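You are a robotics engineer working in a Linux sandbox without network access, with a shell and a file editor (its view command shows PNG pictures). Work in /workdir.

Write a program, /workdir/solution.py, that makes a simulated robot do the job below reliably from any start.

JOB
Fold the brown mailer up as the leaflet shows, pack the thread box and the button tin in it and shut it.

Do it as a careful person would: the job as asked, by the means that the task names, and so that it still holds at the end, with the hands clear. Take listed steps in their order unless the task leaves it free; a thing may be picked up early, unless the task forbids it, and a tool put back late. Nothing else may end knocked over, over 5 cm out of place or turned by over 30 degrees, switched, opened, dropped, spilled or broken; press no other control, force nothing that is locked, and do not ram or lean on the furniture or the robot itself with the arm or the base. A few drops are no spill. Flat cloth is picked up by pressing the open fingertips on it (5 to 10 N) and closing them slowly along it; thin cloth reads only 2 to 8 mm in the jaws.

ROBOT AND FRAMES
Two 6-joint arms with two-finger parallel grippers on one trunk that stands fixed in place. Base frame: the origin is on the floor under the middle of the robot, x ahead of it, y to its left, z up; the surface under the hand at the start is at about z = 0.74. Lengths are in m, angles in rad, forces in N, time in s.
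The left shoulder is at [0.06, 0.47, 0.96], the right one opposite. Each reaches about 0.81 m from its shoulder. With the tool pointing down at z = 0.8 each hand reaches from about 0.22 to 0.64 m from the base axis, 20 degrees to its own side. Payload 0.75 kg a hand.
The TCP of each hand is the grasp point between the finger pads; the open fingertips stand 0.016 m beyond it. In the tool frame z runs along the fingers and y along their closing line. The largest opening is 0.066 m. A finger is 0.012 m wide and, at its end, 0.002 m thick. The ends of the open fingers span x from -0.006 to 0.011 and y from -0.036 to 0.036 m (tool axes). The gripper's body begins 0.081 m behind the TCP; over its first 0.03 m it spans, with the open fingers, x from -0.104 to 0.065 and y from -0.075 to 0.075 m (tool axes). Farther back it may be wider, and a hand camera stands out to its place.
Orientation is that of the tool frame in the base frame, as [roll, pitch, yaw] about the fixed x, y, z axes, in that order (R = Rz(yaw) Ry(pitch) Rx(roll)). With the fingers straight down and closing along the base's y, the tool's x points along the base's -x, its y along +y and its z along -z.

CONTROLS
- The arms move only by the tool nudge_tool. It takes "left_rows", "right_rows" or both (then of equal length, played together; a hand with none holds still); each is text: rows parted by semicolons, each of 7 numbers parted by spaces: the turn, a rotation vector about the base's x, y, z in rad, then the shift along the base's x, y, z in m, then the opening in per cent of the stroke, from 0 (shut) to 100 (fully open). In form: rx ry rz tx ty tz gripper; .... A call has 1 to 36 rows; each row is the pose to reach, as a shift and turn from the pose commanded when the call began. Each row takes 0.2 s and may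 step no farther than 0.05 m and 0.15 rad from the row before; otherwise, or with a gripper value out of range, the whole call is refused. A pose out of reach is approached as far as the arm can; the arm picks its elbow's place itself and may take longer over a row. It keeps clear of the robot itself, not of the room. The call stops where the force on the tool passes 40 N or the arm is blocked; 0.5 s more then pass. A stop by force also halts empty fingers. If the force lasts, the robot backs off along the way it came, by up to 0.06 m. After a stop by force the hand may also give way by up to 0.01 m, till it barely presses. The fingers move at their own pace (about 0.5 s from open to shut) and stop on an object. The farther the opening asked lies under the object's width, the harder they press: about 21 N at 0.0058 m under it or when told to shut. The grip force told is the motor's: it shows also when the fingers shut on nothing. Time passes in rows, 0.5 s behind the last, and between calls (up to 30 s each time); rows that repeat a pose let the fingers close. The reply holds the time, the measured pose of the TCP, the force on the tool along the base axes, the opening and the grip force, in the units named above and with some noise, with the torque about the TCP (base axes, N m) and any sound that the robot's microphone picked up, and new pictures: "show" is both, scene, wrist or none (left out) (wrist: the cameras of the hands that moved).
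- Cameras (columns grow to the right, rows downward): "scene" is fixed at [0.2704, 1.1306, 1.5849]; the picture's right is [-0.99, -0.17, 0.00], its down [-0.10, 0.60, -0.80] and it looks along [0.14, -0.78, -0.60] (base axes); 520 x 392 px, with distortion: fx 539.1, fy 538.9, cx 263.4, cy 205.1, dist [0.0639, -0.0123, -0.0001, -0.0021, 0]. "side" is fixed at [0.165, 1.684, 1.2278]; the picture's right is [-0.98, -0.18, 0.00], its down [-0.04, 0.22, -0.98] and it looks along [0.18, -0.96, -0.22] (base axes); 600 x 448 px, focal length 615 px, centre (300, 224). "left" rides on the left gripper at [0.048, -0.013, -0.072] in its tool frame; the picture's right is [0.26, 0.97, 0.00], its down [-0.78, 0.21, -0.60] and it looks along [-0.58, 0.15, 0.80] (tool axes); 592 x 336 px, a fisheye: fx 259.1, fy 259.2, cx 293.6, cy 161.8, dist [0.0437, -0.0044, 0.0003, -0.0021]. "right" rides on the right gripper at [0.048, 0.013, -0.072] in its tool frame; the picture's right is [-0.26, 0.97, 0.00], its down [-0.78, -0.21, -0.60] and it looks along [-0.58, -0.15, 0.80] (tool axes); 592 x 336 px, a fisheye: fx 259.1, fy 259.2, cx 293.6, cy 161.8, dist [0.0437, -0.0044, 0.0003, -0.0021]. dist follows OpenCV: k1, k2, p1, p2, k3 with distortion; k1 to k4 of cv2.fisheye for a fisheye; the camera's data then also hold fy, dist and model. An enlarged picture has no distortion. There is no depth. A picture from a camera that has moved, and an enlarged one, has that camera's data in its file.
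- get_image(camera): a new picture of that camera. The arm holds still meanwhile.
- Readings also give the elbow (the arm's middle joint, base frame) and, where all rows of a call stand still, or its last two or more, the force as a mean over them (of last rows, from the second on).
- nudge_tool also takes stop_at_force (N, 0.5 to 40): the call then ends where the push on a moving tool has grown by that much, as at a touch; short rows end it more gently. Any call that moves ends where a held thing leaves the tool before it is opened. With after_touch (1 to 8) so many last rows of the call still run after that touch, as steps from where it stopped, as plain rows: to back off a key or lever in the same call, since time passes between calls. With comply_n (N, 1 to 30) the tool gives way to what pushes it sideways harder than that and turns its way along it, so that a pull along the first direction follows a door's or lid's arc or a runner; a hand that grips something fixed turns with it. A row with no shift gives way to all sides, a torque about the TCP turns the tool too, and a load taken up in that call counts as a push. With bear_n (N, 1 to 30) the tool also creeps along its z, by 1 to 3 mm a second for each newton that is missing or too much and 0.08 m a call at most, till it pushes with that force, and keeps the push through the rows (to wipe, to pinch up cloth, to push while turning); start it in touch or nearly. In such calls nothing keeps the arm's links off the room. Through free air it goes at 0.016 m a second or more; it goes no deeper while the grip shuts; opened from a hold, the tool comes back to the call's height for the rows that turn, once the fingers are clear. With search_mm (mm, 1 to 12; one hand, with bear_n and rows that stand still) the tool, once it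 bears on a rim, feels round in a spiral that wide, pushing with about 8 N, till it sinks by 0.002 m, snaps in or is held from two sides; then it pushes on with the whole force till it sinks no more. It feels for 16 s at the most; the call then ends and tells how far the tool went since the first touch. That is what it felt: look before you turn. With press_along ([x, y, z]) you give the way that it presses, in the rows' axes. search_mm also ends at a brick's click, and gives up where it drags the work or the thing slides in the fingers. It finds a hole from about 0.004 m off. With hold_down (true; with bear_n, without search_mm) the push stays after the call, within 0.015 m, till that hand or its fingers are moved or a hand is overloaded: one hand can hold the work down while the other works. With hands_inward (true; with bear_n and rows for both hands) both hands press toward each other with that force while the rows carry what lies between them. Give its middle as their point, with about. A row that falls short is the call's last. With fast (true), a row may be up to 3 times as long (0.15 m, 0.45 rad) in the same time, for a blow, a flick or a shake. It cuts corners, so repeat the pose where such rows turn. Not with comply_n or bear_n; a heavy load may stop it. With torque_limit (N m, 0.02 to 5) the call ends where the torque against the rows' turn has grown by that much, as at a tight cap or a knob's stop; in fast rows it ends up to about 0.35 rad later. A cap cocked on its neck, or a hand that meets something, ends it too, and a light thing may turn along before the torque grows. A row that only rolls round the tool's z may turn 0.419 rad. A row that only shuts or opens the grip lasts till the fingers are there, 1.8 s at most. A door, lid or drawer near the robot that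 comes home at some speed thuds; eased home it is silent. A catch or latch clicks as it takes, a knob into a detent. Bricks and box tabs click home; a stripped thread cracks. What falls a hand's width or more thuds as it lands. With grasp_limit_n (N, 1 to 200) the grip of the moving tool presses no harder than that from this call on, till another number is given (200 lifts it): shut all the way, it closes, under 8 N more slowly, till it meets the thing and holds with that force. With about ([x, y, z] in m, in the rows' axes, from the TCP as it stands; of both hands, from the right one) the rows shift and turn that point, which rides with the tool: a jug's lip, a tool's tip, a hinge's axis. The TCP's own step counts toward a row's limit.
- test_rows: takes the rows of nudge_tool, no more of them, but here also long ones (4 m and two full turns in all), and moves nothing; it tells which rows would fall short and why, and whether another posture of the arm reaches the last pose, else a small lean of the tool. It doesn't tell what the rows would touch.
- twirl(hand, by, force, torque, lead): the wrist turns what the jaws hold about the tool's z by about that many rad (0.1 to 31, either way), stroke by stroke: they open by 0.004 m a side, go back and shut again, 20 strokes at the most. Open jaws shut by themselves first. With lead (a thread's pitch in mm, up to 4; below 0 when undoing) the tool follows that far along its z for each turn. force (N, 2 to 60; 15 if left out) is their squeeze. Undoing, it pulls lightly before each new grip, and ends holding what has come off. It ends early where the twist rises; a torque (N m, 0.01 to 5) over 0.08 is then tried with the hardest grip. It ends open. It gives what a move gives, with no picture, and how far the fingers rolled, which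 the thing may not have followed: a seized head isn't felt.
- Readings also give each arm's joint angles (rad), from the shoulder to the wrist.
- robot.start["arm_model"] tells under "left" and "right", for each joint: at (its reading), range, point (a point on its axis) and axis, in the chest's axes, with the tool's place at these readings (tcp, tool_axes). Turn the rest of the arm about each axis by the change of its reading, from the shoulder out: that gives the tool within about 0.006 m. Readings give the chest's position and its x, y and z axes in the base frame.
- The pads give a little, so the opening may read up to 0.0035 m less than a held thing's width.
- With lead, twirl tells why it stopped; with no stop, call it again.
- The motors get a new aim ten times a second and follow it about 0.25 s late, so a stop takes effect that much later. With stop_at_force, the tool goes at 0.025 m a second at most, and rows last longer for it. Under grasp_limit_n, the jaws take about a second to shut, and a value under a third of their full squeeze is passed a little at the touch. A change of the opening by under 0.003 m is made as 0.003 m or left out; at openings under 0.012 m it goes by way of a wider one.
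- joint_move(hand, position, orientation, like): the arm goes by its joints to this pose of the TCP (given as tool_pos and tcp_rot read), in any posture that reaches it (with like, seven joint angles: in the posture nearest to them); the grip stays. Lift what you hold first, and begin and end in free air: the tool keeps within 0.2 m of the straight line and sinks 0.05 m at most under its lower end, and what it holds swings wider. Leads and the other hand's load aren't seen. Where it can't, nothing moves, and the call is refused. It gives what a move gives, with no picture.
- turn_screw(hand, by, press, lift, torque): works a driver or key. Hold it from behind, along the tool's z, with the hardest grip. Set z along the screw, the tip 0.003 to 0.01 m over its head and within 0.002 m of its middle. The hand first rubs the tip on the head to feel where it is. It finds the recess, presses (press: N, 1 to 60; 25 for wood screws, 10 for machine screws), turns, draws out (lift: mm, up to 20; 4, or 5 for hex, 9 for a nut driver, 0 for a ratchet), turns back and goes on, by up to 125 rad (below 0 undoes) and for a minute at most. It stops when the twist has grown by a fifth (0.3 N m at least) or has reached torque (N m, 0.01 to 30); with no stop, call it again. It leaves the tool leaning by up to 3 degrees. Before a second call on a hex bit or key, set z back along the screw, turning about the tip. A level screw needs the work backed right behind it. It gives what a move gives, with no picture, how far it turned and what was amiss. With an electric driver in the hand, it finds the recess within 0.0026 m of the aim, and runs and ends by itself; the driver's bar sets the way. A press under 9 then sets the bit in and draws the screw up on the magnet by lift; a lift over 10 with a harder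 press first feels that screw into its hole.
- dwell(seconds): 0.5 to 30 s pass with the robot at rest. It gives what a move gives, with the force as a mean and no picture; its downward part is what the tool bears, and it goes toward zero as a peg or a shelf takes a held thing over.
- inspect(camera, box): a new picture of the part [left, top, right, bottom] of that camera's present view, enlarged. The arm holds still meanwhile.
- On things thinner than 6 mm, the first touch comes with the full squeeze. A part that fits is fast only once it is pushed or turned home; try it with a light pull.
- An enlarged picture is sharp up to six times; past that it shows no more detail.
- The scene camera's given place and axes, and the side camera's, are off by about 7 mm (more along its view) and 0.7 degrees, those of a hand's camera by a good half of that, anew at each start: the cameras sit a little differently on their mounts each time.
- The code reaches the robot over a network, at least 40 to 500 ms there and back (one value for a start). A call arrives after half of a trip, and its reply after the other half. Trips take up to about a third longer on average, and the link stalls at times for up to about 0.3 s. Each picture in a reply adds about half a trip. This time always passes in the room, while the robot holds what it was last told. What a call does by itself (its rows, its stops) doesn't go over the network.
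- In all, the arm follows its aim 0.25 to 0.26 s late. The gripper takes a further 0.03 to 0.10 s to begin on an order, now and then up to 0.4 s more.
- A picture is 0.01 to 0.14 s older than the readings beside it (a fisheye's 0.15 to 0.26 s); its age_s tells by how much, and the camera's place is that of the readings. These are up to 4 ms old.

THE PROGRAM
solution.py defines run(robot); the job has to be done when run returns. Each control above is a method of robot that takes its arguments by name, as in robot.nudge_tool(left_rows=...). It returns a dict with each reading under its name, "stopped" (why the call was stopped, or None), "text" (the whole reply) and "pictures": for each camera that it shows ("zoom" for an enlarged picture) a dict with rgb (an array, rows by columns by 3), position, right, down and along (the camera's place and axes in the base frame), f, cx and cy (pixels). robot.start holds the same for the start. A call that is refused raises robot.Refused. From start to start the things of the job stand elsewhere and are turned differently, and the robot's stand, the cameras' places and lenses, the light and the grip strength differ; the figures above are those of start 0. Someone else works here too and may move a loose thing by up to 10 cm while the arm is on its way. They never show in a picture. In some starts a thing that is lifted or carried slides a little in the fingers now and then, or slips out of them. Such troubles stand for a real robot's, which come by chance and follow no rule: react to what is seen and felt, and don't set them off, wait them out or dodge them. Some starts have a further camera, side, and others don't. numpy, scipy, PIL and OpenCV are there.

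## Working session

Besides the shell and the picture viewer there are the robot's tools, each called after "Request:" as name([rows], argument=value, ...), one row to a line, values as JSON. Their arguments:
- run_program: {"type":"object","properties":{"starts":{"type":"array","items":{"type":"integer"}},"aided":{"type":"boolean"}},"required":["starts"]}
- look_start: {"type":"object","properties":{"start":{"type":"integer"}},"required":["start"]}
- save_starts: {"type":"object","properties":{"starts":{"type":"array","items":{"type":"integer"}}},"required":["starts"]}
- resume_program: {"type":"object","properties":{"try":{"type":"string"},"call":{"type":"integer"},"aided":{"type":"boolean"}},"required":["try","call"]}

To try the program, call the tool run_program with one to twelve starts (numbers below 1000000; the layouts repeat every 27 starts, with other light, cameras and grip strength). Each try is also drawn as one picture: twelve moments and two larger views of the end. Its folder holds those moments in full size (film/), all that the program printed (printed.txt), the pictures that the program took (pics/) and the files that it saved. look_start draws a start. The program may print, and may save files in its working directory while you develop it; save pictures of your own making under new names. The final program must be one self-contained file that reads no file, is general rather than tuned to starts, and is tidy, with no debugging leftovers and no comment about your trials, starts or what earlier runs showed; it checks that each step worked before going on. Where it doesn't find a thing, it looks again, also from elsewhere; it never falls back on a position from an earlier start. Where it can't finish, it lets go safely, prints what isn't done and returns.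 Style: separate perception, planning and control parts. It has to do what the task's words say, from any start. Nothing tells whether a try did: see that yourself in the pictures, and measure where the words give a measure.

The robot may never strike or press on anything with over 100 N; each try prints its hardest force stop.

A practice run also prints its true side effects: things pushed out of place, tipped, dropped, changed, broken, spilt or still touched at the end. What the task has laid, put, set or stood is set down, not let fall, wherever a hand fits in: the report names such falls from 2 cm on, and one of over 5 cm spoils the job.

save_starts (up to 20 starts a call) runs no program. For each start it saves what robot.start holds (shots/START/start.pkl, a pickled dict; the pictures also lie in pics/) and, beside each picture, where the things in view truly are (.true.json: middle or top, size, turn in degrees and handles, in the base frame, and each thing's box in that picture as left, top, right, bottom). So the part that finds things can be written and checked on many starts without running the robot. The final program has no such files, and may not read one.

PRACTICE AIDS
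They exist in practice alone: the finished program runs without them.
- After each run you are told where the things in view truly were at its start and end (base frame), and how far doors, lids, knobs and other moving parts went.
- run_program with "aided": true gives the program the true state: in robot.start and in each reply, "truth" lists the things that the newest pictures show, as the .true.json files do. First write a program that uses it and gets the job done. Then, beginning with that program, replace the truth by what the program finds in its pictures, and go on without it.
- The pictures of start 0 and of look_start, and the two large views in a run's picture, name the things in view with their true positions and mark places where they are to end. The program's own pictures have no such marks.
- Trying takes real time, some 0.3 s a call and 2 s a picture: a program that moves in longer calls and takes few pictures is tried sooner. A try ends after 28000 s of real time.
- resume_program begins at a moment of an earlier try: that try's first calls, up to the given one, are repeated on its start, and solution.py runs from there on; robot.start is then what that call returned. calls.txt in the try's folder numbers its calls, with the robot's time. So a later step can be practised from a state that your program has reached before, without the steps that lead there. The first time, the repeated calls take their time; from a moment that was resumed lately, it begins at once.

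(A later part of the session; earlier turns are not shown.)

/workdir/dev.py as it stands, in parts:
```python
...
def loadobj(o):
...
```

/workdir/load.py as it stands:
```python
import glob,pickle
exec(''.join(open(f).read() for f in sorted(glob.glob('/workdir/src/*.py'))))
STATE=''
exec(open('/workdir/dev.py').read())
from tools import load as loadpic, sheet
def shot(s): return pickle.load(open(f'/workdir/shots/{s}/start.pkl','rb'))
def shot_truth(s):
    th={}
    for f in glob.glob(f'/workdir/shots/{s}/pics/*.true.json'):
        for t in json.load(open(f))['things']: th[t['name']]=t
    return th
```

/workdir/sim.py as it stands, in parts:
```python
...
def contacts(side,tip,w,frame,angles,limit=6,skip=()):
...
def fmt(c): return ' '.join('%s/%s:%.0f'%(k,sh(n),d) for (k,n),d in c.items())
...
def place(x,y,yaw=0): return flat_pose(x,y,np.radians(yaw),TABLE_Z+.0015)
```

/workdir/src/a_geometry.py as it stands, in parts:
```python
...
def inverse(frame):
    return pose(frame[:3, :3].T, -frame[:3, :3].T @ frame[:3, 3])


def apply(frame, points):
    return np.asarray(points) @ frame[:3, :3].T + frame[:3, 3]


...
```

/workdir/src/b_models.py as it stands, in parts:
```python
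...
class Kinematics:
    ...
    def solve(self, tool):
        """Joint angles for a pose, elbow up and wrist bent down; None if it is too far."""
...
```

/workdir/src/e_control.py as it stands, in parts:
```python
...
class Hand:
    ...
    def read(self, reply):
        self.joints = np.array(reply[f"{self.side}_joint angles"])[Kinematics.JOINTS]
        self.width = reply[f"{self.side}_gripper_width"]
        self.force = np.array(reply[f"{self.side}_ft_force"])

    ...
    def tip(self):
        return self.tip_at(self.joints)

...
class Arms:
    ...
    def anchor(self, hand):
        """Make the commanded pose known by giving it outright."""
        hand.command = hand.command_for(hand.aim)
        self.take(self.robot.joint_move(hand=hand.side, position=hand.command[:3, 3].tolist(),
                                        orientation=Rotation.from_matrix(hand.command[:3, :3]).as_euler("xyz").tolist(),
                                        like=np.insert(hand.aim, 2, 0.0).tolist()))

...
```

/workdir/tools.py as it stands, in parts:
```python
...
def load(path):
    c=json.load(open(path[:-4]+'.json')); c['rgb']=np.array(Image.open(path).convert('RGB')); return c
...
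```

Request:
resume_program(try="048_start20", call=269, aided=true)

```text
start 20: the program ran to its end; ended at 596 s after 46 calls; force stops 0; side effects: none; picture: runs/049_start20/film.png
truly, at the start (base frame, m): brown mailer middle [0.335, 0.095, 0.741], turned -80.0 degrees; thread box middle [0.421, -0.202, 0.753], turned 24.0 degrees; brown mailer inside top [0.339, 0.095, 0.743], turned -80.0 degrees; button tin middle [0.461, -0.277, 0.752], turned 38.0 degrees; brown mailer back wall middle [0.415, 0.109, 0.741], turned to -0.0 degrees (shut 90.0, open 0.0); brown mailer front wall middle [0.256, 0.08, 0.741], turned to -0.0 degrees (shut 90.0, open 0.0); brown mailer left outer wall middle [0.314, 0.211, 0.741], turned to -0.0 degrees (shut 90.0, open 0.0); brown mailer right outer wall middle [0.356, -0.022, 0.741], turned to -0.0 degrees (shut 90.0, open 0.0); brown mailer left back ear middle [0.394, 0.214, 0.741], turned to 0.0 degrees (shut 90.0, open 0.0); brown mailer left front ear middle [0.238, 0.186, 0.741], turned to -0.0 degrees (shut 90.0, open 0.0); brown mailer right back ear middle [0.432, 0.003, 0.741], turned to 0.0 degrees (shut 90.0, open 0.0); brown mailer right front ear middle [0.276, -0.025, 0.741], turned to -0.0 degrees (shut 90.0, open 0.0); brown mailer left wall top middle [0.308, 0.243, 0.741], turned to -0.0 degrees (shut 90.0, open 0.0); brown mailer right wall top middle [0.362, -0.054, 0.741], turned to -0.0 degrees (shut 90.0, open 0.0); brown mailer lid middle [0.493, 0.123, 0.741], turned to -0.0 degrees (shut 90.0, open 0.0); brown mailer left inner wall middle [0.303, 0.275, 0.741], turned to -0.0 degrees (shut 90.0, open 0.0)
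truly, at the end (base frame, m): brown mailer middle [0.357, 0.098, 0.741], turned -92.0 degrees; thread box middle [0.421, -0.202, 0.753], turned 24.0 degrees; brown mailer inside top [0.361, 0.098, 0.743], turned -92.0 degrees; button tin middle [0.461, -0.277, 0.752], turned 38.0 degrees; brown mailer left front ear middle [0.325, 0.182, 0.773], turned to 95.8 degrees (shut 90.0, open 0.0); brown mailer left outer wall middle [0.36, 0.216, 0.742], turned to 0.7 degrees (shut 90.0, open 0.0); brown mailer right inner wall middle [0.354, 0.0, 0.809], turned to 64.6 degrees (shut 90.0, open 0.0); brown mailer left back ear middle [0.395, 0.18, 0.774], turned to 95.0 degrees (shut 90.0, open 0.0); brown mailer left wall top middle [0.361, 0.249, 0.742], turned to 0.1 degrees (shut 90.0, open 0.0); brown mailer right wall top middle [0.353, -0.026, 0.792], turned to 35.2 degrees (shut 90.0, open 0.0); brown mailer right lid wing middle [0.43, -0.003, 0.848], turned to 0.5 degrees (shut 90.0, open 0.0); brown mailer right front ear middle [0.32, 0.014, 0.773], turned to 89.4 degrees (shut 90.0, open 0.0); brown mailer right back ear middle [0.39, 0.012, 0.774], turned to 88.7 degrees (shut 90.0, open 0.0); brown mailer front wall middle [0.301, 0.1, 0.77], turned to 80.9 degrees (shut 90.0, open 0.0); brown mailer right outer wall middle [0.353, -0.008, 0.765], turned to 53.2 degrees (shut 90.0, open 0.0); brown mailer left inner wall middle [0.362, 0.281, 0.743], turned to -0.0 degrees (shut 90.0, open 0.0)
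truly, parts that move: brown mailer back wall turns from 90 (shut) to 0 (open) degrees: -0 at the start, -0 to 92.8 on the way, 75.6 at the end; brown mailer front wall turns from 90 (shut) to 0 (open) degrees: -0 at the start, -0 to 92.7 on the way, 80.9 at the end; brown mailer left outer wall turns from 90 (shut) to 0 (open) degrees: -0 at the start, -0 to 0.8 on the way, 0.7 at the end; brown mailer right outer wall turns from 90 (shut) to 0 (open) degrees: -0 at the start, -0 to 93.8 on the way, 53.2 at the end; brown mailer left back ear turns from 90 (shut) to 0 (open) degrees: 0 at the start, 0 to 95.3 on the way, 95 at the end; brown mailer left front ear turns from 90 (shut) to 0 (open) degrees: -0 at the start, -0 to 96 on the way, 95.8 at the end; brown mailer right back ear turns from 90 (shut) to 0 (open) degrees: 0 at the start, 0 to 104.8 on the way, 88.7 at the end; brown mailer right front ear turns from 90 (shut) to 0 (open) degrees: -0 at the start, -0 to 123.5 on the way, 89.4 at the end
T[280]  (361 221 741 y-4 t0) BW=82 FW=82 LBE=95 LFE=96 LLW=15 RBE=99 RFE=100
  r in (-4 -157 44) (-5 -206 -1) miss (5 -2 0) 1d w65.8 F(-4 -9 8) T[284]  (361 221 741 y-4 t0) BW=82 FW=82 LBE=95 LFE=96 RBE=99 RFE=100 RIW=6
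  r up (-9 -31 129) (-9 -80 85) miss (1 -1 -2) 1d w66.0 F(-7 -16 1) T[287]  (361 221 741 y-4 t0) FW=82 LBE=95 LFE=96 RFE=100 RIW=11 ROW=91 RWT=8
T[290]  (361 222 741 y-4 t0) BW=82 FW=82 LBE=95 LFE=96 LLW=15 RIW=7 ROW=50
T[294]  (358 97 741 y-2 t0) BW=75 FW=82 LBE=95 LFE=96 LLW=15 RBE=99 RFE=99 ROW=46
CK rup 294
  r (54, 94) (-5 -108 69) (-5 -57 92) miss (3 -3 -2) 1d w55.6 F(-6 -11 3) T[297]  (358 97 741 y-2 t0) FW=81 LBE=95 LFE=96 RBE=105 RFE=124 RIW=18 ROW=94 RWT=24
  r (44, 61) (-4 -91 41) (-4 -43 64) miss (4 1 2) 1d w52.8 F(-3 -5 5) T[299]  (358 98 741 y-2 t0) FW=81 LBE=95 LFE=96 RBE=104 RFE=119 RIW=23 ROW=93 RWT=61
  r (46, 45) (-5 -91 32) (-5 -46 49) miss (3 0 4) 1d w47.3 F(-5 -9 5) T[301]  (358 98 741 y-2 t0) BW=76 FW=81 LBE=95 LFE=96 RBE=105 RFE=108 RIW=39 ROW=92 RWT=69
  r (55.5, 31) (-6 -90 29) (-6 -54 37) miss (2 1 6) 1d w35.4 F(-7 -12 -0) T[304]  (358 99 742 y-2 t0) BW=76 FW=81 LBE=95 LFE=96 RBE=99 RFE=100 RIW=71 ROW=92 RWT=62
  r (66.6, 24) (-4 -85 35) (-4 -62 37) miss (4 5 13) 2d w23.1 F(-5 -10 2) T[307]  (360 104 742 y-2 t0) FW=81 LBE=95 LFE=96 RBE=89 RFE=91 RIW=95 ROW=89 RWT=57
  r (79.7, 21) (-6 -85 35) (-6 -71 35) miss (2 7 14) 2d w12.7 F(-8 -14 2) T[309]  (359 104 742 y-2 t0) FW=81 LBE=95 LFE=96 RBE=90 RFE=89 RIW=114 ROW=90 RWT=56
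  r sq (-6 -84 35) (-6 -71 35) miss (2 7 14) 2d w12.7 F(-7 -12 2) T[311]  (359 104 742 y-2 t0) FW=81 LBE=95 LFE=96 RBE=90 RFE=89 RIW=114 ROW=90 RWT=56
T[315]  (357 98 741 y-2 t0) FW=81 LBE=95 LFE=96 RBE=89 RFE=89 RIW=65 ROW=53 RWT=35
CK rside 315
CK end 315
```

```bash
cd /workdir && cat src/d_planning.py dev.py dry.py exp_back.py sheet.py build.py
```

```text
# ---------------------------------------------------------------- planning

def survey_poses(hand, mailer):
    """Poses that show the blank to a hand's camera from differing postures."""
    spot = apply(mailer, [0.03, 0.03 * SIDES[hand.side], 0])
    way = spot - hand.kinematics.shoulder
    facing = rot(UP * np.arctan2(way[1], way[0]))
    poses = []
    for back, aside, spin, distance in [(10, 0, 0, 0.14), (35, -20, 60, 0.12), (0, 15, 100, 0.11),
                                        (35, 0, 0, 0.09), (30, 25, -50, 0.12), (5, -20, -100, 0.11)]:
        for more in range(0, 60, 5):
            rotation = facing @ attitude((-back - more, aside), spin)
            tip = pose(rotation, spot - rotation[:, 2] * (distance + more * MM))
            if hand.margin(tip) > 0.1 and tip[2, 3] > TABLE_Z + 0.06:
                poses.append(tip)
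                break
    return poses


def drawn_back(tip, distance):
    return shifted(tip, -distance * tip[:3, 2])


def ease(hand, way):
    """How safely a hand can follow straight lines through the poses; below 0 it cannot."""
    tips = [between(a, b, part) for a, b in zip(way, way[1:]) for part in (0, 0.25, 0.5, 0.75)] + [way[-1]]
    rows = [hand.joints_for(tip) for tip in tips]
    margin = min(hand.kinematics.margin(joints) for joints in rows)
    if margin < 0 or np.abs(np.diff(rows + rows[-1:], axis=0)).max() > 0.7:
        return -1.0
    return min(margin, 10 * min(platform_distance(hand_points(tip, OPENING)) for tip in tips) - 0.01)


def easiest(options, rate, enough=0.15):
    """The first option that rates well enough, else the best."""
    best = (0.0, None)
    for option in options:
        rating = rate(option)
        if rating >= enough:
            return option
        best = max(best, (rating, option), key=lambda pair: pair[0])
    if best[1] is None:
        raise Failure("a place is out of the hand's reach")
    return best[1]


def arm_solid(hand, joints):
    """Points of a hand and its forearm, and their radii."""
    points, axes = hand_points(hand.tip_at(joints), hand.grip * OPENING / 100), hand.kinematics.chain(joints)[1]
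    forearm = np.linspace(axes[2], axes[4], 10)
    return np.vstack([points, forearm]), np.r_[np.zeros(len(points)), np.full(len(forearm), 0.04)]


def clearance(hand, joints, mailer, other):
    """The least distance of an arm from the mailer, the other arm, the platform and low things on the table."""
    (points, radii), (others, other_radii) = arm_solid(hand, joints), arm_solid(other, other.aim)
    gaps, nearest = cKDTree(others).query(points)
    return min((mailer.distance(points) - radii).min(), (gaps - radii - other_radii[nearest]).min(),
               platform_distance(points), points[:, 2].min() - TABLE_Z - 0.02)


def rest_pose(hand):
    side = SIDES[hand.side]
    return pose(attitude(spin=-30 * side), (0.34, 0.33 * side, 0.98))


def plan_travel(hand, tip, mailer, other):
    """Postures through which a hand gets to a pose, by the joints' direct ways, without touching anything."""
    side, here = SIDES[hand.side], hand.goal
    aside = [shifted(end, shift) for shift in ([0, 0, 0.06], [0, 0.08 * side, 0.06], [0, 0.15 * side, 0.12]) for end in (here, tip)]
    pairs = list(zip(aside[::2], aside[1::2]))
    routes = [()] + [(via,) for via in aside] + pairs + [(rest_pose(hand),)] + [(a, rest_pose(hand), b) for a, b in pairs]
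    routes = [[hand.joints_for(stop) for stop in (*route, tip)] for route in routes]
    routes = [route for route in routes if min(map(hand.kinematics.margin, route)) > 0]

    def room(route):
        return min(clearance(hand, joints, mailer, other)
                   for a, b in zip([hand.aim] + route, route) for joints in np.linspace(a, b, int(np.abs(b - a).max() / 0.1) + 3))

    if not routes:
        raise Failure(f"the {hand.side} hand cannot reach {np.round(tip[:3, 3], 2)}")
    at_ends = min(clearance(hand, joints, mailer, other) for joints in (hand.aim, routes[0][-1]))
    return easiest(routes, lambda route: 1 + room(route), 1 + min(0.015, at_ends - 2 * MM))



EAR_ATTITUDES = {"left back ear": ((-18, 47), -180), "right back ear": ((-12, -47), 0),
                 "left front ear": ((15, 45), -180), "right front ear": ((12, -47), 210)}
# ---- development harness
import pickle, zlib, base64, json
np.set_printoptions(precision=1, suppress=True, linewidth=200)
class Spy:
    def __init__(s, robot, calls=0): s._r=robot; s.start=robot.start; s.Refused=robot.Refused; s.calls=calls; s.log=[]; s.truth={}; s.arms=None; s._t(robot.start)
    def _t(s,r):
        for t in r.get('truth',[]): s.truth[t['name'].replace('brown mailer ','')]=dict(t,call=s.calls)
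    def __getattr__(s,n):
        f=getattr(s._r,n)
        def g(**kw):
            r=f(**kw); s.calls+=1; s._t(r)
            e=dict(call=s.calls,fn=n,kw={k:v for k,v in kw.items() if not k.endswith('rows')},moved=[k[:-5] for k in kw if k.endswith('rows')],r={k:v for k,v in r.items() if k!='pictures'})
            if s.arms: e['hands']={k:dict(aim=h.aim.copy(),cmd=h.command.copy(),heading=h.heading.copy(),trim=h.trim.copy(),offsets=h.offsets.copy(),mount=h.mount.copy(),joints=h.joints.copy()) for k,h in s.arms.hands.items()}
            s.log.append(e)
            if 'text' in r:
                for l in r['text'].split('\n'):
                    if any(w in l for w in('sound','click','thud','heard')): print('  [%d] %s'%(s.calls,l))
            return r
        return g
def dumpobj(o):
    if isinstance(o,(Hand,Kinematics,Arms)) or type(o).__name__ in('Job','Mailer','Good'):
        return ('@',type(o).__name__,{k:dumpobj(v) for k,v in o.__dict__.items() if k not in('robot','reply','left','right')})
    if isinstance(o,dict): return {k:dumpobj(v) for k,v in o.items()}
    if isinstance(o,Picture): return None
    return o
def loadobj(o):
    if isinstance(o,tuple) and len(o)==3 and isinstance(o[0],str) and o[0]=='@':
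        x=object.__new__(globals()[o[1]]); x.__dict__.update({k:loadobj(v) for k,v in o[2].items()})
        if o[1]=='Hand':
            for k,v in dict(push=np.zeros(3),pushing_finger=0).items(): x.__dict__.setdefault(k,v)
        if o[1]=='Arms': x.left,x.right=x.hands['left'],x.hands['right']
        return x
    if isinstance(o,dict): return {k:loadobj(v) for k,v in o.items()}
    return o
def checkpoint(job,name):
    sp=job.arms.robot; pickle.dump((sp.calls,dumpobj(job)),open(f'ck_{name}.pkl','wb')); print('CK',name,sp.calls)
def begin(robot):
    if STATE:
        calls,o=pickle.loads(zlib.decompress(base64.b64decode(STATE))); job=loadobj(o); sp=Spy(robot,calls); job.arms.robot=sp; job.arms.reply=None
    else:
        sp=Spy(robot); job=Job(sp)
    sp.arms=job.arms; return job
def truth(job,cams=('scene',),names=None,tag=''):
    sp=job.arms.robot; c0=sp.calls
    for c in cams: sp.get_image(camera=c)
    out={k:t for k,t in sp.truth.items() if t['call']>c0}
    m=out.get('brown mailer')
    sh=lambda k:''.join(w[0] for w in k.split()).upper() if ' ' in k else k
    print('T[%d]'%sp.calls,tag,(m['centre'],m['yaw']+90,m['tilt']) if m else '',' '.join('%s=%.0f'%(sh(k),t['now']) for k,t in sorted(out.items()) if 'now' in t and (abs(t['now'])>.7 if names is None else k in names)))
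    return out
def rel(job,hand):
    M=inverse(job.mailer.frame); return '%s tip %s goal %s F %s w %.1f'%(hand.side[0],apply(M,hand.tip[:3,3])*1000,apply(M,hand.goal[:3,3])*1000,M[:3,:3]@hand.force,hand.width*1000)
def fing(job,hand,tag=''):
    Mi=inverse(job.mailer.frame); w=hand.width/2+.0003
    f=lambda T:' '.join('(%.0f %.0f %.0f)'%tuple(p) for p in apply(Mi@T,[[0,w,0],[0,-w,0]] if w>.002 else [[0,0,0]])*1000)
    print(' ',hand.side[0],tag,f(hand.tip),'miss (%.0f %.0f %.0f)'%tuple(Mi[:3,:3]@(hand.tip-hand.goal)[:3,3]*1000),'%.0fd'%np.degrees(np.linalg.norm(rotvec(hand.tip[:3,:3].T@hand.goal[:3,:3]))),'w%.1f'%(hand.width*1000),'F(%.0f %.0f %.0f)'%tuple(Mi[:3,:3]@hand.force),end=' ')
def snap(job,cams=('side','scene'),half=.17,at=(0,0,.05),names=None):
    sp=job.arms.robot; c0=sp.calls
    for c in cams:
        p=Picture(START[c]); P=apply(job.mailer.frame,at); px=p.project(P); r=p.focal[0]*half/np.linalg.norm(P-p.frame[:3,3])
        sp.inspect(camera=c,box=[int(px[0]-r),int(px[1]-r*.75),int(px[0]+r),int(px[1]+r*.75)])
    show(job,c0,names)
def show(job,c0,names=None,tag=''):
    sp=job.arms.robot
    out={k:t for k,t in sp.truth.items() if t['call']>c0}
    m=out.get('brown mailer')
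    sh=lambda k:''.join(w[0] for w in k.split()).upper() if ' ' in k else k
    print('T[%d]'%sp.calls,tag,'(%.0f %.0f %.0f y%.0f t%.0f)'%(*np.array(m['centre'])*1000,m['yaw']+90,m['tilt']) if m else '',' '.join('%s=%.0f'%(sh(k),t['now']) for k,t in sorted(out.items()) if 'now' in t and (abs(t['now'])>2 if names is None else sh(k) in names)))
    return out
def truth(job,cams=('side',),names=None,tag=''):
    sp=job.arms.robot; c0=sp.calls
    for c in cams: sp.get_image(camera=c)
    return show(job,c0,names,tag)
def true_frame(job):
    m=job.arms.robot.truth['brown mailer']; job.mailer.frame=flat_pose(*m['centre'][:2],np.radians(m['yaw']+90),job.mailer.frame[2,3])
START={}
def run(robot):
    job=begin(robot)
    START.update({c:dict(d,rgb=np.zeros((4,4,3))) for c,d in CAMS.items()})
    try: experiment(job)
    except Failure as e: print('FAILURE',e)
    finally: checkpoint(job,'end'); pickle.dump(job.arms.robot.log,open('log.pkl','wb'))
# dry.py exp.py ck.pkl [x y yaw]: kinematic dry run; prints tight joint margins and close approaches
from sim import *
import sys
exec(open(sys.argv[1]).read())
calls,o=pickle.load(open(sys.argv[2],'rb')); job=loadobj(o); A=job.arms
if len(sys.argv)>5: job.mailer.frame=place(*map(float,sys.argv[3:6]))
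import inspect as I
class Fake:
    calls=0; Refused=Exception; truth={}
    def rep(s):
        r={'stopped':None,'text':''}
        for k,h in A.hands.items():
            r[k+'_joint angles']=np.insert(h.aim,2,0); r[k+'_gripper_width']=h.grip*OPENING/100; r[k+'_ft_force']=[0,0,0]
        return r
    def __getattr__(s,n): return lambda **kw: s.rep()
A.robot=Fake()
def nop(*a,**k): pass
snap=truth=true_frame=fing=checkpoint=nop
import load
for n in 'snap truth true_frame fing checkpoint'.split(): setattr(load,n,nop)
play0=Arms.play; T=[0]
def play(self,paths,grips=None,**kw):
    where=[f for f in I.stack()[1:] if f.function not in('move','travel','set_grip','press','settle','park','follow')][0]
    for h,p in paths.items():
        o=self.other(h); m=min(h.kinematics.margin(q) for q in p); T[0]+=.2*len(p)+.8
        sub=p[::max(1,len(p)//6)]+p[-1:]
        g=min(hand_gap((h.side,h.tip_at(q),h.grip*.66),(o.side,o.goal,o.grip*.66)) for q in sub)
        c={}
        for q in sub:
            for k,d in contacts(h.side,h.tip_at(q),h.grip*.66,job.mailer.frame,job.mailer.angles,4).items():
                if k[0][0]!='f' or '-f' in sys.argv: c[k]=min(d,c.get(k,99))
        if m<.15 or g<15 or c: print(where.function,where.lineno,h.side,'margin %.2f gap %.0f'%(m,g),fmt(c))
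    play0(self,paths,grips,**kw)
Arms.play=play
try: experiment(job); print('done %.0f s'%T[0])
except Failure as e:
    import traceback; print('FAILURE',e,[(f.name,f.lineno) for f in traceback.extract_tb(e.__traceback__)][1:])
def arc(e,a,r,v,off=-1.5):
    a=np.radians(a); return (e*(51.5+r*np.cos(a)-off*np.sin(a)),v,r*np.sin(a)+off*np.cos(a))
def experiment(job):
    A=job.arms; L,R=A.left,A.right; M=job.mailer
    job.lift_off(R); job.touch_down(R,[((-15,-120),(0,-42),88)],13); truth(job); true_frame(job)
    print(job.raise_flap(L,'left wing',172,50,0,(-15,0),42)); truth(job); M.angles['left wing']=20
    checkpoint(job,'wing')
    S=lambda p,sp=0,le=(0,55):M.tool(p,le,sp,33.3)
    job.travel(L,S((152,150,45))); A.move(L,S((152,138,2)),speed=.05); A.settle(L)
    A.move(L,S((150,112,0)),S((146,84,0)),speed=.04); fing(job,L,'in'); truth(job)
    W=lambda a,v,le,sp:S(arc(1,a,93,v,-2.5),sp,le)
    path=[(5,70,(0,55),0),(15,58,(0,55),-5),(30,55,(0,55),-20),(50,55,(0,55),-40),(70,55,(0,55),-60),(85,58,(8,52),-78)]
    for i,j in ((0,3),(3,6)):
        A.move(L,*[W(*p) for p in path[i:j]],speed=.05); fing(job,L,path[j-1][0]); snap(job,('side',))
    A.robot.dwell(seconds=3)
    A.move(L,*[W(*p) for p in [path[4],path[3],(28,55,(0,55),-25),(28,150,(0,55),-25)]],speed=.1); truth(job)
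    A.set_grip(L,0)
    W=lambda a,r,v,le,sp:M.tool(arc(1,a,r,v,-4),le,sp)
    path=[(25,95,150,(20,55),-60),(25,95,50,(20,55),-60),(55,95,50,(20,55),-60),(75,95,50,(25,50),-70),(92,93,50,(28,40),-80),(105,90,50,(25,25),-90),(122,87,50,(15,18),-90),(135,84,50,(8,15),-90),(152,82,50,(0,10),-90)]
    A.move(L,*[W(*p) for p in path],speed=.09); fing(job,L,'end'); snap(job,('side',))
    A.robot.dwell(seconds=8)
    A.move(L,*[W(*p) for p in [(135,84,50,(8,15),-90),(105,85,50,(25,25),-90),(80,85,50,(35,35),-90),(65,85,50,(35,40),-90),(65,85,150,(25,35),-90)]],speed=.12); snap(job)
    M.angles['back']=81
    checkpoint(job,'back')
import sys,glob,os
from tools import sheet
# sheet.py run [cols] [width] [from] [to] [pattern]
a=sys.argv+[None]*6; d=sorted(glob.glob('runs/%03d_*'%int(a[1])))[0]
f=sorted(glob.glob(d+'/pics/*%s.png'%(a[6] or 'zoom*')))[int(a[4] or 0):int(a[5] or 99)]
print([os.path.basename(x)[:-4] for x in f]); sheet(f,'v/a.png',int(a[2] or 4),int(a[3] or 400))
import sys,glob,zlib,base64,pickle
# build.py final | build.py exp.py [checkpoint.pkl]
src=''.join(open(f).read() for f in sorted(glob.glob('src/*.py')))
if sys.argv[1]!='final':
    st=''
    if len(sys.argv)>2:
        b=open(sys.argv[2],'rb').read(); st=base64.b64encode(zlib.compress(b)).decode(); print('resume at call',pickle.loads(b)[0])
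    import json; cams={c:json.load(open('start0/pics/000_%s.json'%c)) for c in('scene','side')}
    if len(sys.argv)>2:
        n=sys.argv[2].split('_start')[1].split('/')[0]
        cams.update({c:json.load(open(f)) for c in cams for f in glob.glob('shots/%s/pics/000_%s.json'%(n,c))})
    src+='\nCAMS=%r\nSTATE=%r\n'%(cams,st)+open('dev.py').read()+open(sys.argv[1]).read()
compile(src,'solution.py','exec')
open('solution.py','w').write(src.rstrip()+'\n')
```

```bash
cd /workdir && ls runs | tail -3 && python3 sheet.py 49 3 600
```

```text
047_start20
048_start20
049_start20
['326_zoom', '356_zoom', '358_zoom', '360_zoom', '363_zoom', '367_zoom', '369_zoom', '371_zoom', '374_zoom', '375_zoom']
```

View /workdir/v/a.png

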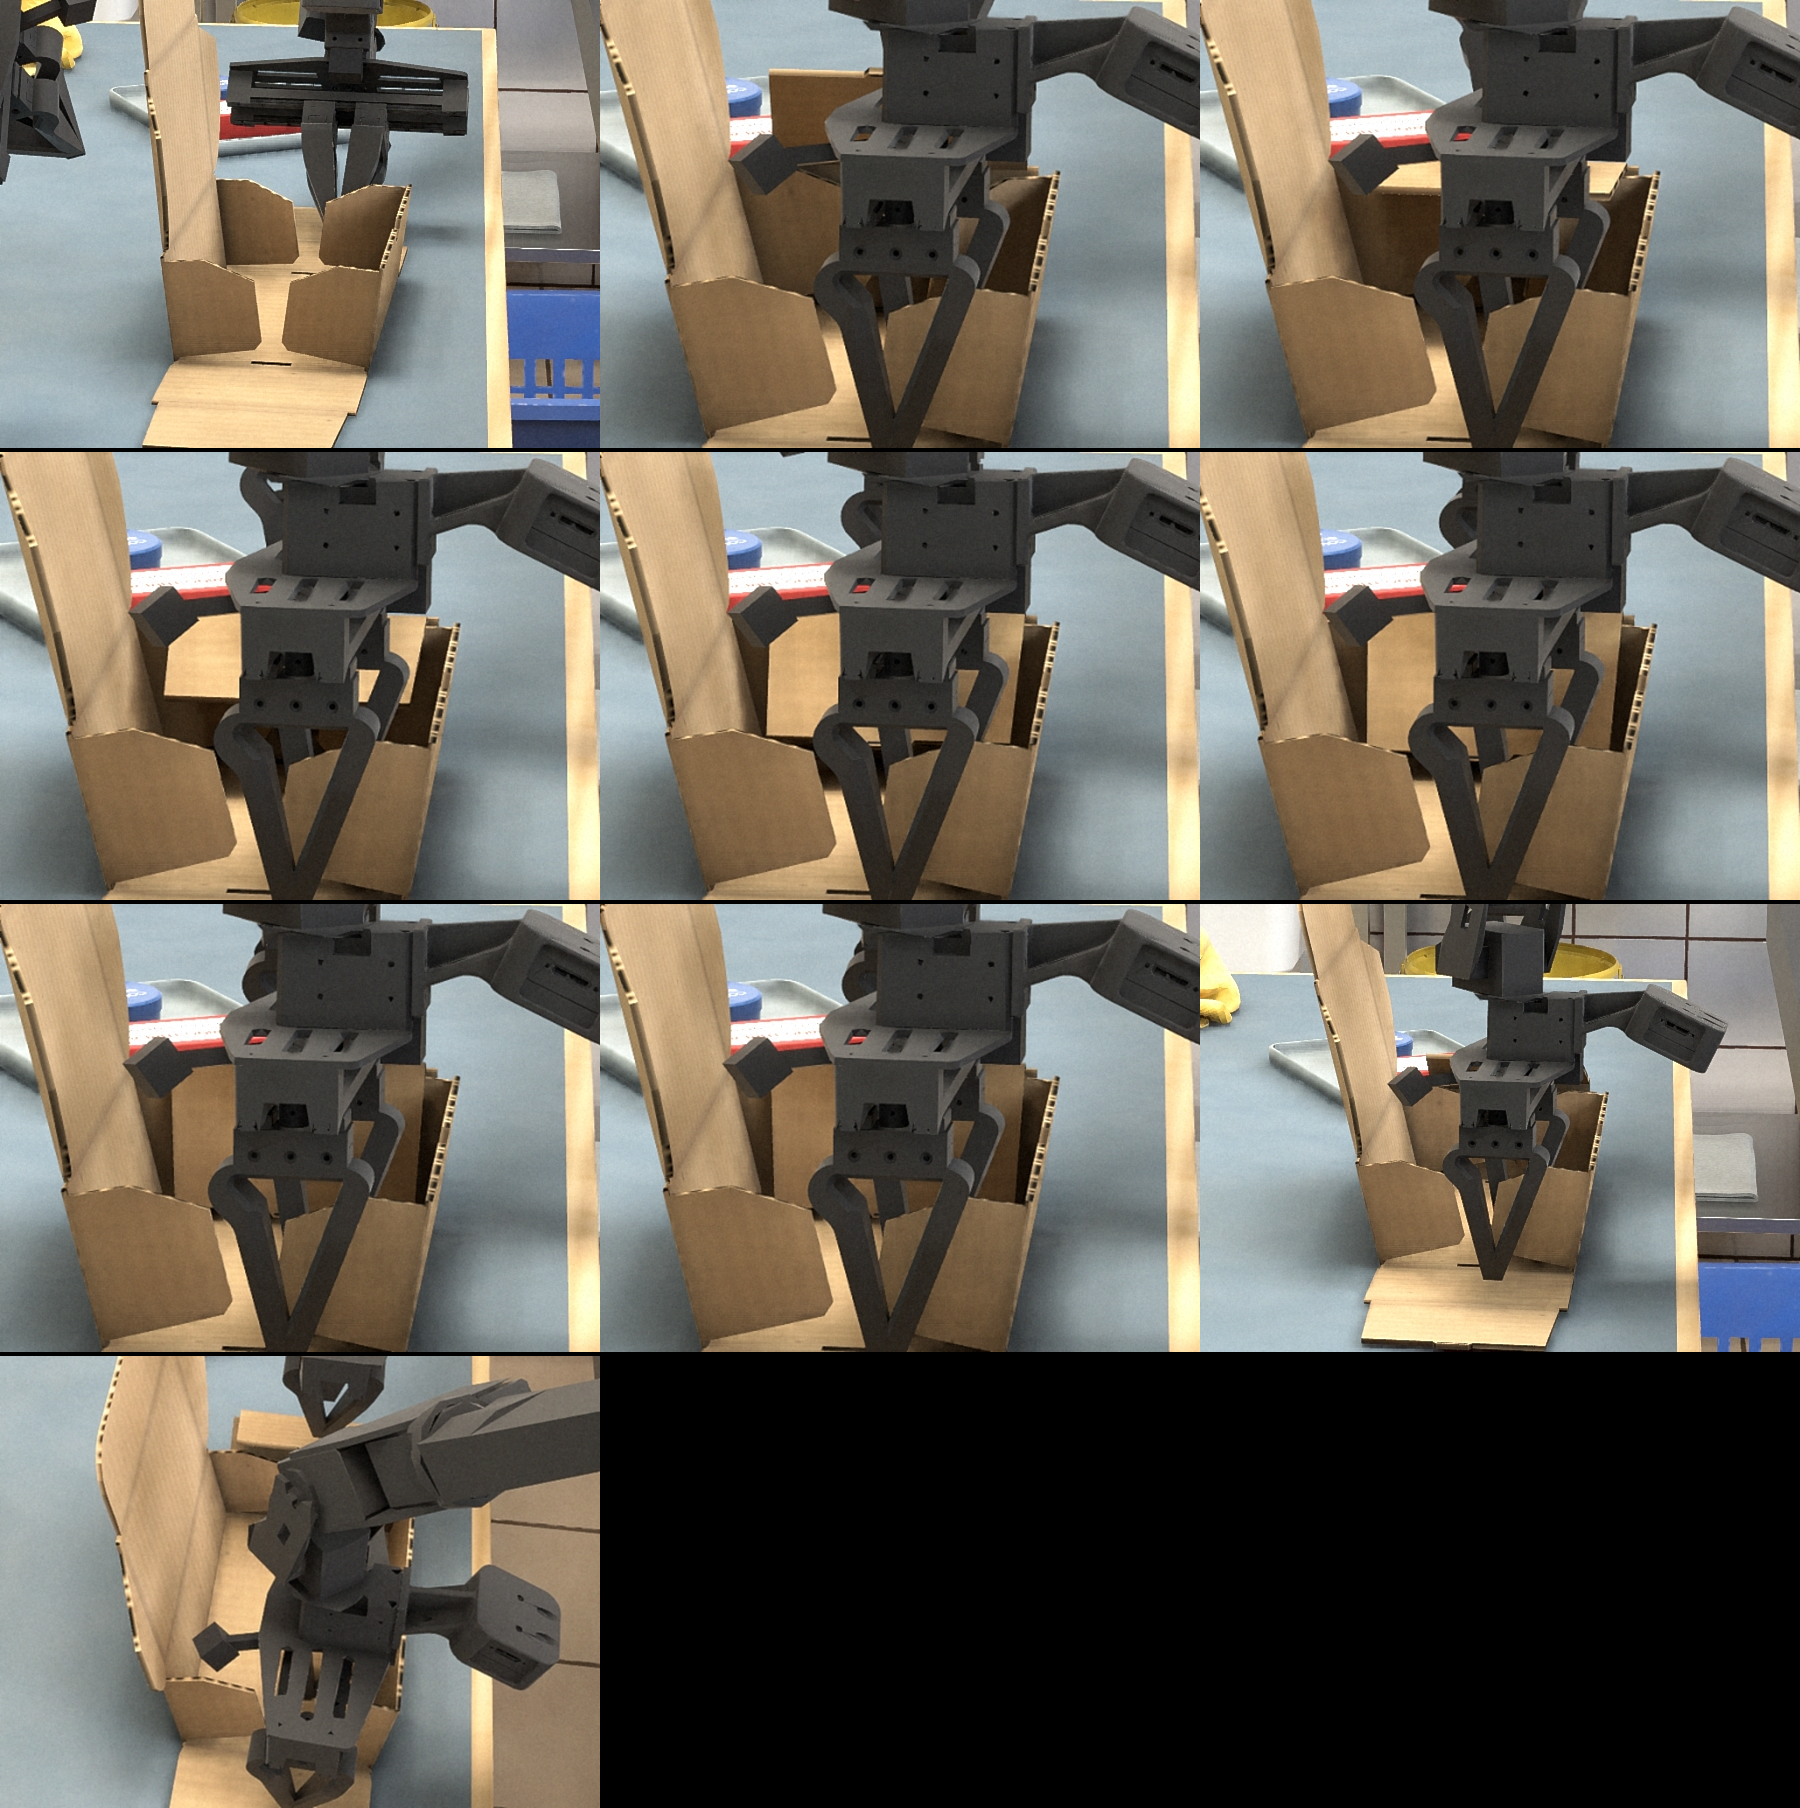

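```bash
cd /workdir && cat lg.py; python3 - <<'E'
import pickle,numpy as np
from load import *
np.set_printoptions(precision=1,suppress=True,linewidth=200)
log=pickle.load(open('runs/049_start20/log.pkl','rb'))
calls,o=pickle.load(open('runs/049_start20/ck_rup.pkl','rb')); job=loadobj(o); A=job.arms
for e in log:
    if e['fn']=='nudge_tool' and e['call']>=290:
        r=e['r']; 
        print(e['call'],e['moved'],r['stopped'],[l for l in r['text'].split('\n') if not l.split(':')[0].strip().startswith(('left_','right_','t','chest','truth'))][:4])
        for s in('left','right'):
            h=e['hands'][s]; q=np.array(r[s+'_joint angles'])[[0,1,3,4,5,6]]
            k=A.hands[s].kinematics; qc=k.solve(h['cmd'])
            print('   ',s,'cmd-meas mrad',(qc-q)*1000,'mm',(h['cmd'][:3,3]-np.array(r[s+'_tool_pos']))*1000,'F',r[s+'_ft_force'],'g',r[s+'_grip_force'])
E
```

```text
from load import *
import sys
# lg.py run side from to
d=glob.glob('runs/%03d_*'%int(sys.argv[1]))[0]; side=sys.argv[2]
log=pickle.load(open(d+'/log.pkl','rb')); c,o=pickle.load(open(d+'/ck_end.pkl','rb')); job=loadobj(o); L=job.arms.hands[side]; Mi=inverse(job.mailer.frame)
for e in log:
    if int(sys.argv[3])<=e['call']<=int(sys.argv[4]) and side+'_joint angles' in e['r']:
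        L.read(e['r']); L.aim=e['hands'][side]['aim']; w=L.width/2
        print(e['call'],apply(Mi@L.tip,[[0,w,0],[0,-w,0]]).ravel()*1000,'goal',apply(Mi@L.goal,[[0,w,0],[0,-w,0]]).ravel()*1000,'%.1f'%(w*2000),L.force)
291 ['right'] None ["right joints allow a turn about the tool's z of: [3.142, -2.793]"]
    left cmd-meas mrad [ -3.9  15.1   9.4  -3.2   5.6 -12.6] mm [-5.8  5.8 -6. ] F [2.3, -2.0, 13.6] g 0.3
    right cmd-meas mrad [  0.9 -22.1  -2.3  -6.2  10.9   2.4] mm [-1.9 -1.9  7.5] F [6.9, 3.8, 0.4] g 0.1
292 ['left'] None ["left joints allow a turn about the tool's z of: [0.698, -5.411]"]
    left cmd-meas mrad [29.6 10.6 -8.1 12.9 -4.8 -3.2] mm [ -8.9 -10.9  -2.8] F [-3.5, 11.1, 14.1] g 0.0
    right cmd-meas mrad [  1.9 -18.1  -4.3  -4.2   6.9   5.4] mm [-1.  -0.6  7. ] F [5.3, 3.0, -0.5] g 0.0
293 ['left'] None ["left joints allow a turn about the tool's z of: [0.698, -5.411]"]
    left cmd-meas mrad [ -8.2  13.2  21.  -14.8   3.6  -2.8] mm [-4.3 12.4 -8.8] F [3.3, -7.8, 12.6] g 0.3
    right cmd-meas mrad [  1.9 -18.1  -4.3  -4.2   6.9   5.4] mm [-0.8 -0.4  7. ] F [6.0, 3.4, -0.4] g 0.0
295 ['right'] None ["right joints allow a turn about the tool's z of: [5.934, -0.175]"]
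    left cmd-meas mrad [ -8.2  14.2  20.  -11.8   1.6  -0.8] mm [-4.2 11.6 -8.9] F [3.1, -7.0, 13.8] g 0.4
    right cmd-meas mrad [ 1.1 -2.5 -3.   6.4 -2.3 -3.2] mm [0.8 1.9 1.9] F [1.2, 0.3, 4.1] g 0.1
296 ['right'] None ["right joints allow a turn about the tool's z of: [5.411, -0.524]"]
    left cmd-meas mrad [ -8.2  14.2  18.  -11.8   1.6  -0.8] mm [-4.2 11.3 -8.9] F [2.7, -5.4, 14.1] g 0.0
    right cmd-meas mrad [  9.5  -7.9 -12.5   3.7  -2.1  -1.2] mm [-1.7  7.8  9.4] F [-5.9, -11.1, 2.6] g 0.0
298 ['right'] None ["right joints allow a turn about the tool's z of: [5.411, -0.524]"]
    left cmd-meas mrad [ -8.2  14.2  18.  -11.8   1.6  -0.8] mm [-4.2 11.1 -9. ] F [2.3, -6.6, 12.7] g 0.3
    right cmd-meas mrad [  6.6  -1.8 -14.7   7.9  -1.3  -3.8] mm [-0.6  6.5  5.8] F [-3.4, -4.4, 5.3] g 0.3
300 ['right'] None ["right joints allow a turn about the tool's z of: [5.236, -0.698]"]
    left cmd-meas mrad [ -8.2  14.2  18.  -11.8   1.6  -0.8] mm [-4.2 11.1 -9. ] F [2.8, -5.9, 12.0] g 0.0
    right cmd-meas mrad [  7.5   1.8 -16.5  -6.7   8.7   6.3] mm [-1.3  4.4  3.6] F [-5.0, -8.8, 4.7] g 0.7
302 ['right'] stopped in row 3 (right hand): the held thing left the tool; the commanded pose is now the measured one ["right joints allow a turn about the tool's z of: [5.236, -0.873]", 'stopped in row 3 (right hand): the held thing left the tool; the commanded pose is now the measured one']
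    left cmd-meas mrad [ -6.2  14.2  18.  -11.8  -0.4   0.2] mm [-4.3 10.8 -9.3] F [0.0, -0.1, 0.8] g 0.1
    right cmd-meas mrad [  3.2   4.1 -21.2  -1.6  11.8   3.2] mm [-0.2  3.7  3.2] F [2.8, 4.2, 1.2] g 1.3
303 ['right'] None ["right joints allow a turn about the tool's z of: [5.236, -0.873]"]
    left cmd-meas mrad [ -6.2  14.2  18.  -11.8  -0.4   2.2] mm [-4.4 10.8 -9.4] F [-0.2, -0.4, 3.6] g 0.1
    right cmd-meas mrad [  3.2   4.1 -14.2   0.4   4.8   1.2] mm [-0.6  3.3  1.4] F [-7.5, -12.2, -0.2] g 2.0
305 ['right'] stopped in row 3 (right hand): the held thing left the tool; the commanded pose is now the measured one ["right joints allow a turn about the tool's z of: [5.061, -0.873]", 'stopped in row 3 (right hand): the held thing left the tool; the commanded pose is now the measured one']
    left cmd-meas mrad [ -1.2  16.2  18.  -11.8  -0.4   6.2] mm [-5.8  9.5 -9.7] F [-0.8, 0.6, 0.8] g 0.0
    right cmd-meas mrad [  6.2  14.4 -15.1   0.8  12.2  -2.4] mm [-3.3  1.3 -4. ] F [4.4, 6.6, 0.8] g 1.4
306 ['right'] None ["right joints allow a turn about the tool's z of: [1.222, -0.873]"]
    left cmd-meas mrad [ -1.2  16.2  18.  -11.8  -0.4   6.2] mm [-5.8  9.5 -9.7] F [-0.8, 1.2, 0.4] g 0.1
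    right cmd-meas mrad [  3.2  13.4 -10.1  -1.2   9.2  -0.4] mm [-1.7  0.  -4.4] F [-5.2, -10.1, 2.3] g 1.4
308 ['right'] None ["right joints allow a turn about the tool's z of: [1.222, -0.873]"]
    left cmd-meas mrad [ -1.2  16.2  18.  -11.8  -0.4   6.2] mm [-5.9  9.6 -9.7] F [-1.2, 0.5, -0.3] g 0.1
    right cmd-meas mrad [ 0.6 11.9 -6.2 -5.3  7.7  2.7] mm [-0.6 -2.1 -5.6] F [-8.8, -14.1, 2.2] g 16.2
310 ['right'] None ["right joints allow a turn about the tool's z of: [1.222, -0.873]"]
    left cmd-meas mrad [ -1.2  16.2  18.  -11.8  -0.4   6.2] mm [-5.9  9.6 -9.7] F [0.0, 0.3, -0.7] g 0.2
    right cmd-meas mrad [ 0.6 11.9 -5.2 -5.3  7.7  2.7] mm [-0.8 -2.1 -5.5] F [-7.5, -12.1, 2.2] g 14.5
312 ['right'] None ["right joints allow a turn about the tool's z of: [1.222, -0.873]"]
    left cmd-meas mrad [ -1.2  16.2  18.  -11.8  -0.4   6.2] mm [-6.   9.6 -9.8] F [-1.0, 0.3, 0.8] g 0.0
    right cmd-meas mrad [ 0.6 11.9 -5.2 -5.3  6.7  2.7] mm [-0.8 -2.2 -5.4] F [-1.8, -3.6, 1.6] g 0.6
313 ['right'] None ["right joints allow a turn about the tool's z of: [5.061, -0.873]"]
    left cmd-meas mrad [ -1.2  16.2  18.  -13.8  -0.4   7.2] mm [-6.   9.7 -9.9] F [-0.4, 0.6, 0.1] g 0.1
    right cmd-meas mrad [ -1.  -30.5  10.4   2.   -6.3  -1.4] mm [ 1.2  0.5 13.4] F [0.8, 1.8, -5.8] g 0.2
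```

```bash
cd /workdir
cat sim.py; python3 - <<'E'
from sim import *
log=pickle.load(open('runs/049_start20/log.pkl','rb'))
calls,o=pickle.load(open('runs/049_start20/ck_rup.pkl','rb')); job=loadobj(o); A=job.arms
ang={'front':82,'back':82,'left back ear':95,'left front ear':96,'right back ear':99,'right front ear':99,'left wing':15,'right outer':48,'right inner':7}
prev=None
for e in log:
    if e['fn']=='nudge_tool' and 276<=e['call']<=293:
        fr=place(.361,.2215,-4) if e['call']<292 else place(.358,.097,-2)
        out=[]
        for s in('left','right'):
            h=A.hands[s]; h.read(e['r'])
            out.append((s,apply(inverse(fr),h.tip[:3,3])*1000,fmt(contacts(s,h.tip,h.width*1000,fr,ang,12))))
        print(e['call'],e['moved'],out)
E
```

```text
from load import *
from scipy.spatial import cKDTree, ConvexHull
def surf(V,step=3.):
    V=np.array(V,float); H=ConvexHull(V); out=[]
    for s in H.simplices:
        a,b,c=V[s]; n=int(max(np.linalg.norm(b-a),np.linalg.norm(c-a),np.linalg.norm(c-b))/step)+1
        out+=[a+(b-a)*i/n+(c-a)*j/n for i in range(n+1) for j in range(n+1-i)]
    P=np.array(out); _,k=np.unique(np.round(P/step*1.3),axis=0,return_index=True); return np.vstack([V,P[k]])
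def slab(*levels): return [(x-2.5,y,-h) for h,xs,ys in levels for x in xs for y in ys]
FING=surf(slab((0,(-2.4,7.5),(.3,2.5)),(62,(-26,20),(6,27)),(86,(-20,16),(6,27))),2.)
BODY={'rail':surf(slab((86,(-27,27),(-76,76)),(116,(-27,27),(-76,76))),5),'motor':surf(slab((116,(-35,30),(-25,25)),(225,(-35,30),(-28,28))),7),
      'd405':surf(slab((113,(-110,-62),(-22,22)),(158,(-100,-30),(-22,22))),6)}
CAM={s:surf(slab((80,(40,66),(-13*k-12,-13*k+12)),(105,(27,62),(-13*k-12,-13*k+12))),5) for s,k in SIDES.items()}
def parts(side,tip,w):
    P={'f+':FING+[0,w/2,0],'f-':(FING+[0,w/2,0])*[1,-1,1],'cam':CAM[side],**BODY}
    return {k:apply(tip,v*MM) for k,v in P.items()}
def arm_points(hand,q):
    _,pts,_=hand.kinematics.chain(q); return np.linspace(pts[2],pts[4],12)
def panel_dist(name,frame,P):
    q=apply(inverse(frame),P); o=PANELS[name].outline[:,:2]; a=o; d=np.roll(o,-1,0)-o
    t=np.clip(((q[:,None,:2]-a)*d).sum(-1)/(d*d).sum(-1),0,1); e=np.linalg.norm(q[:,None,:2]-a-t[...,None]*d,axis=-1).min(1)
    e=np.where(inside_outline(PANELS[name].outline,q),0,e); z=np.abs(q[:,2])-.0015
    return np.where(e>0,np.hypot(e,np.maximum(z,0)),z)
def platform_dist(P):
    return np.hypot(np.maximum(P[:,0]-.17,0),np.maximum(P[:,2]-.833,0)+np.maximum(.785-P[:,2],0)).min()
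def contacts(side,tip,w,frame,angles,limit=6,skip=()):
    out={}; F=panel_frames(angles)
    for k,P in parts(side,tip,w).items():
        z=(P[:,2].min()-TABLE_Z)*1000
        if z<limit and k[0]!='f': out[k,'table']=z
        d=platform_dist(P)*1000
        if d<12: out[k,'PLAT']=d
        c=P.mean(0); r=np.linalg.norm(P-c,axis=1).max()
        for n in PANELS:
            if n in skip: continue
            f=frame@F[n]
            if panel_dist(n,f,c[None])[0]>r+limit*MM: continue
            d=panel_dist(n,f,P).min()*1000
            if d<limit: out[k,n]=d
    return out
def hand_gap(a,b):
    A=np.vstack(list(parts(*a).values())); B=np.vstack(list(parts(*b).values()))
    return cKDTree(A).query(B[::2])[0].min()*1000
def sh(n): return ''.join(w[0] for w in n.split()).upper() if ' ' in n else n
def fmt(c): return ' '.join('%s/%s:%.0f'%(k,sh(n),d) for (k,n),d in c.items())
H={s:Hand(s,shot(20)) for s in SIDES}
def place(x,y,yaw=0): return flat_pose(x,y,np.radians(yaw),TABLE_Z+.0015)
276 ['left'] [('left', array([-14.6,  90.1,  12.3]), 'f+/floor:8 cam/LW:5'), ('right', array([  14.1, -556.2,  235.5]), '')]
277 ['left'] [('left', array([-13.9,  86.8,  13.8]), 'f+/floor:10 cam/LW:6'), ('right', array([  14.1, -556.2,  235.5]), '')]
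278 ['left'] [('left', array([-17. ,  87.5,   1.7]), 'f+/floor:-1 f-/LO:2 cam/LW:6'), ('right', array([  14.1, -556.2,  236.1]), '')]
279 ['left'] [('left', array([-16.8,  87.9,   0.8]), 'f+/floor:-1 f-/LO:1 cam/LW:6'), ('right', array([  14.1, -556.2,  236.1]), '')]
281 ['right'] [('left', array([-17.1,  88.3,   0.8]), 'f+/floor:-1 f-/LO:1 cam/LW:6'), ('right', array([ -12.2, -203.9,   54.3]), '')]
282 ['right'] [('left', array([-17.1,  88.3,   0.8]), 'f+/floor:-1 f-/LO:1 cam/LW:6'), ('right', array([ -10.1, -197.9,   24.4]), '')]
283 ['right'] [('left', array([-16.5,  88.3,   1.2]), 'f+/floor:-1 f-/LO:2 cam/LW:6'), ('right', array([  -4.8, -182. ,   20.1]), 'f+/RI:7')]
285 ['right'] [('left', array([-16.5,  88.3,   1.2]), 'f+/floor:-1 f-/LO:2 cam/LW:6'), ('right', array([  -9. , -128. ,   90.5]), 'f-/RI:4')]
286 ['right'] [('left', array([-16.5,  88.3,   1.2]), 'f+/floor:-1 f-/LO:2 cam/LW:6'), ('right', array([ -9. , -56. , 105.8]), '')]
289 ['right'] [('left', array([-16.5,  88.3,   1.2]), 'f+/floor:-1 f-/LO:2 cam/LW:6'), ('right', array([  -9.1, -182. ,  111.5]), '')]
291 ['right'] [('left', array([-16.7,  88.5,   1.2]), 'f+/floor:-1 f-/LO:2 cam/LW:6'), ('right', array([  17.1, -553.3,  236.8]), '')]
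292 ['left'] [('left', array([-17.5,  81.7,   0.8]), 'f+/floor:-1 f-/LO:1 cam/LW:7'), ('right', array([  -4.6, -430.4,  237.4]), '')]
293 ['left'] [('left', array([-17.3,  83.5,   1.2]), 'f+/floor:-1 f+/front:10 f-/LO:2 cam/LW:7'), ('right', array([  -4.6, -430.4,  237.4]), '')]
```

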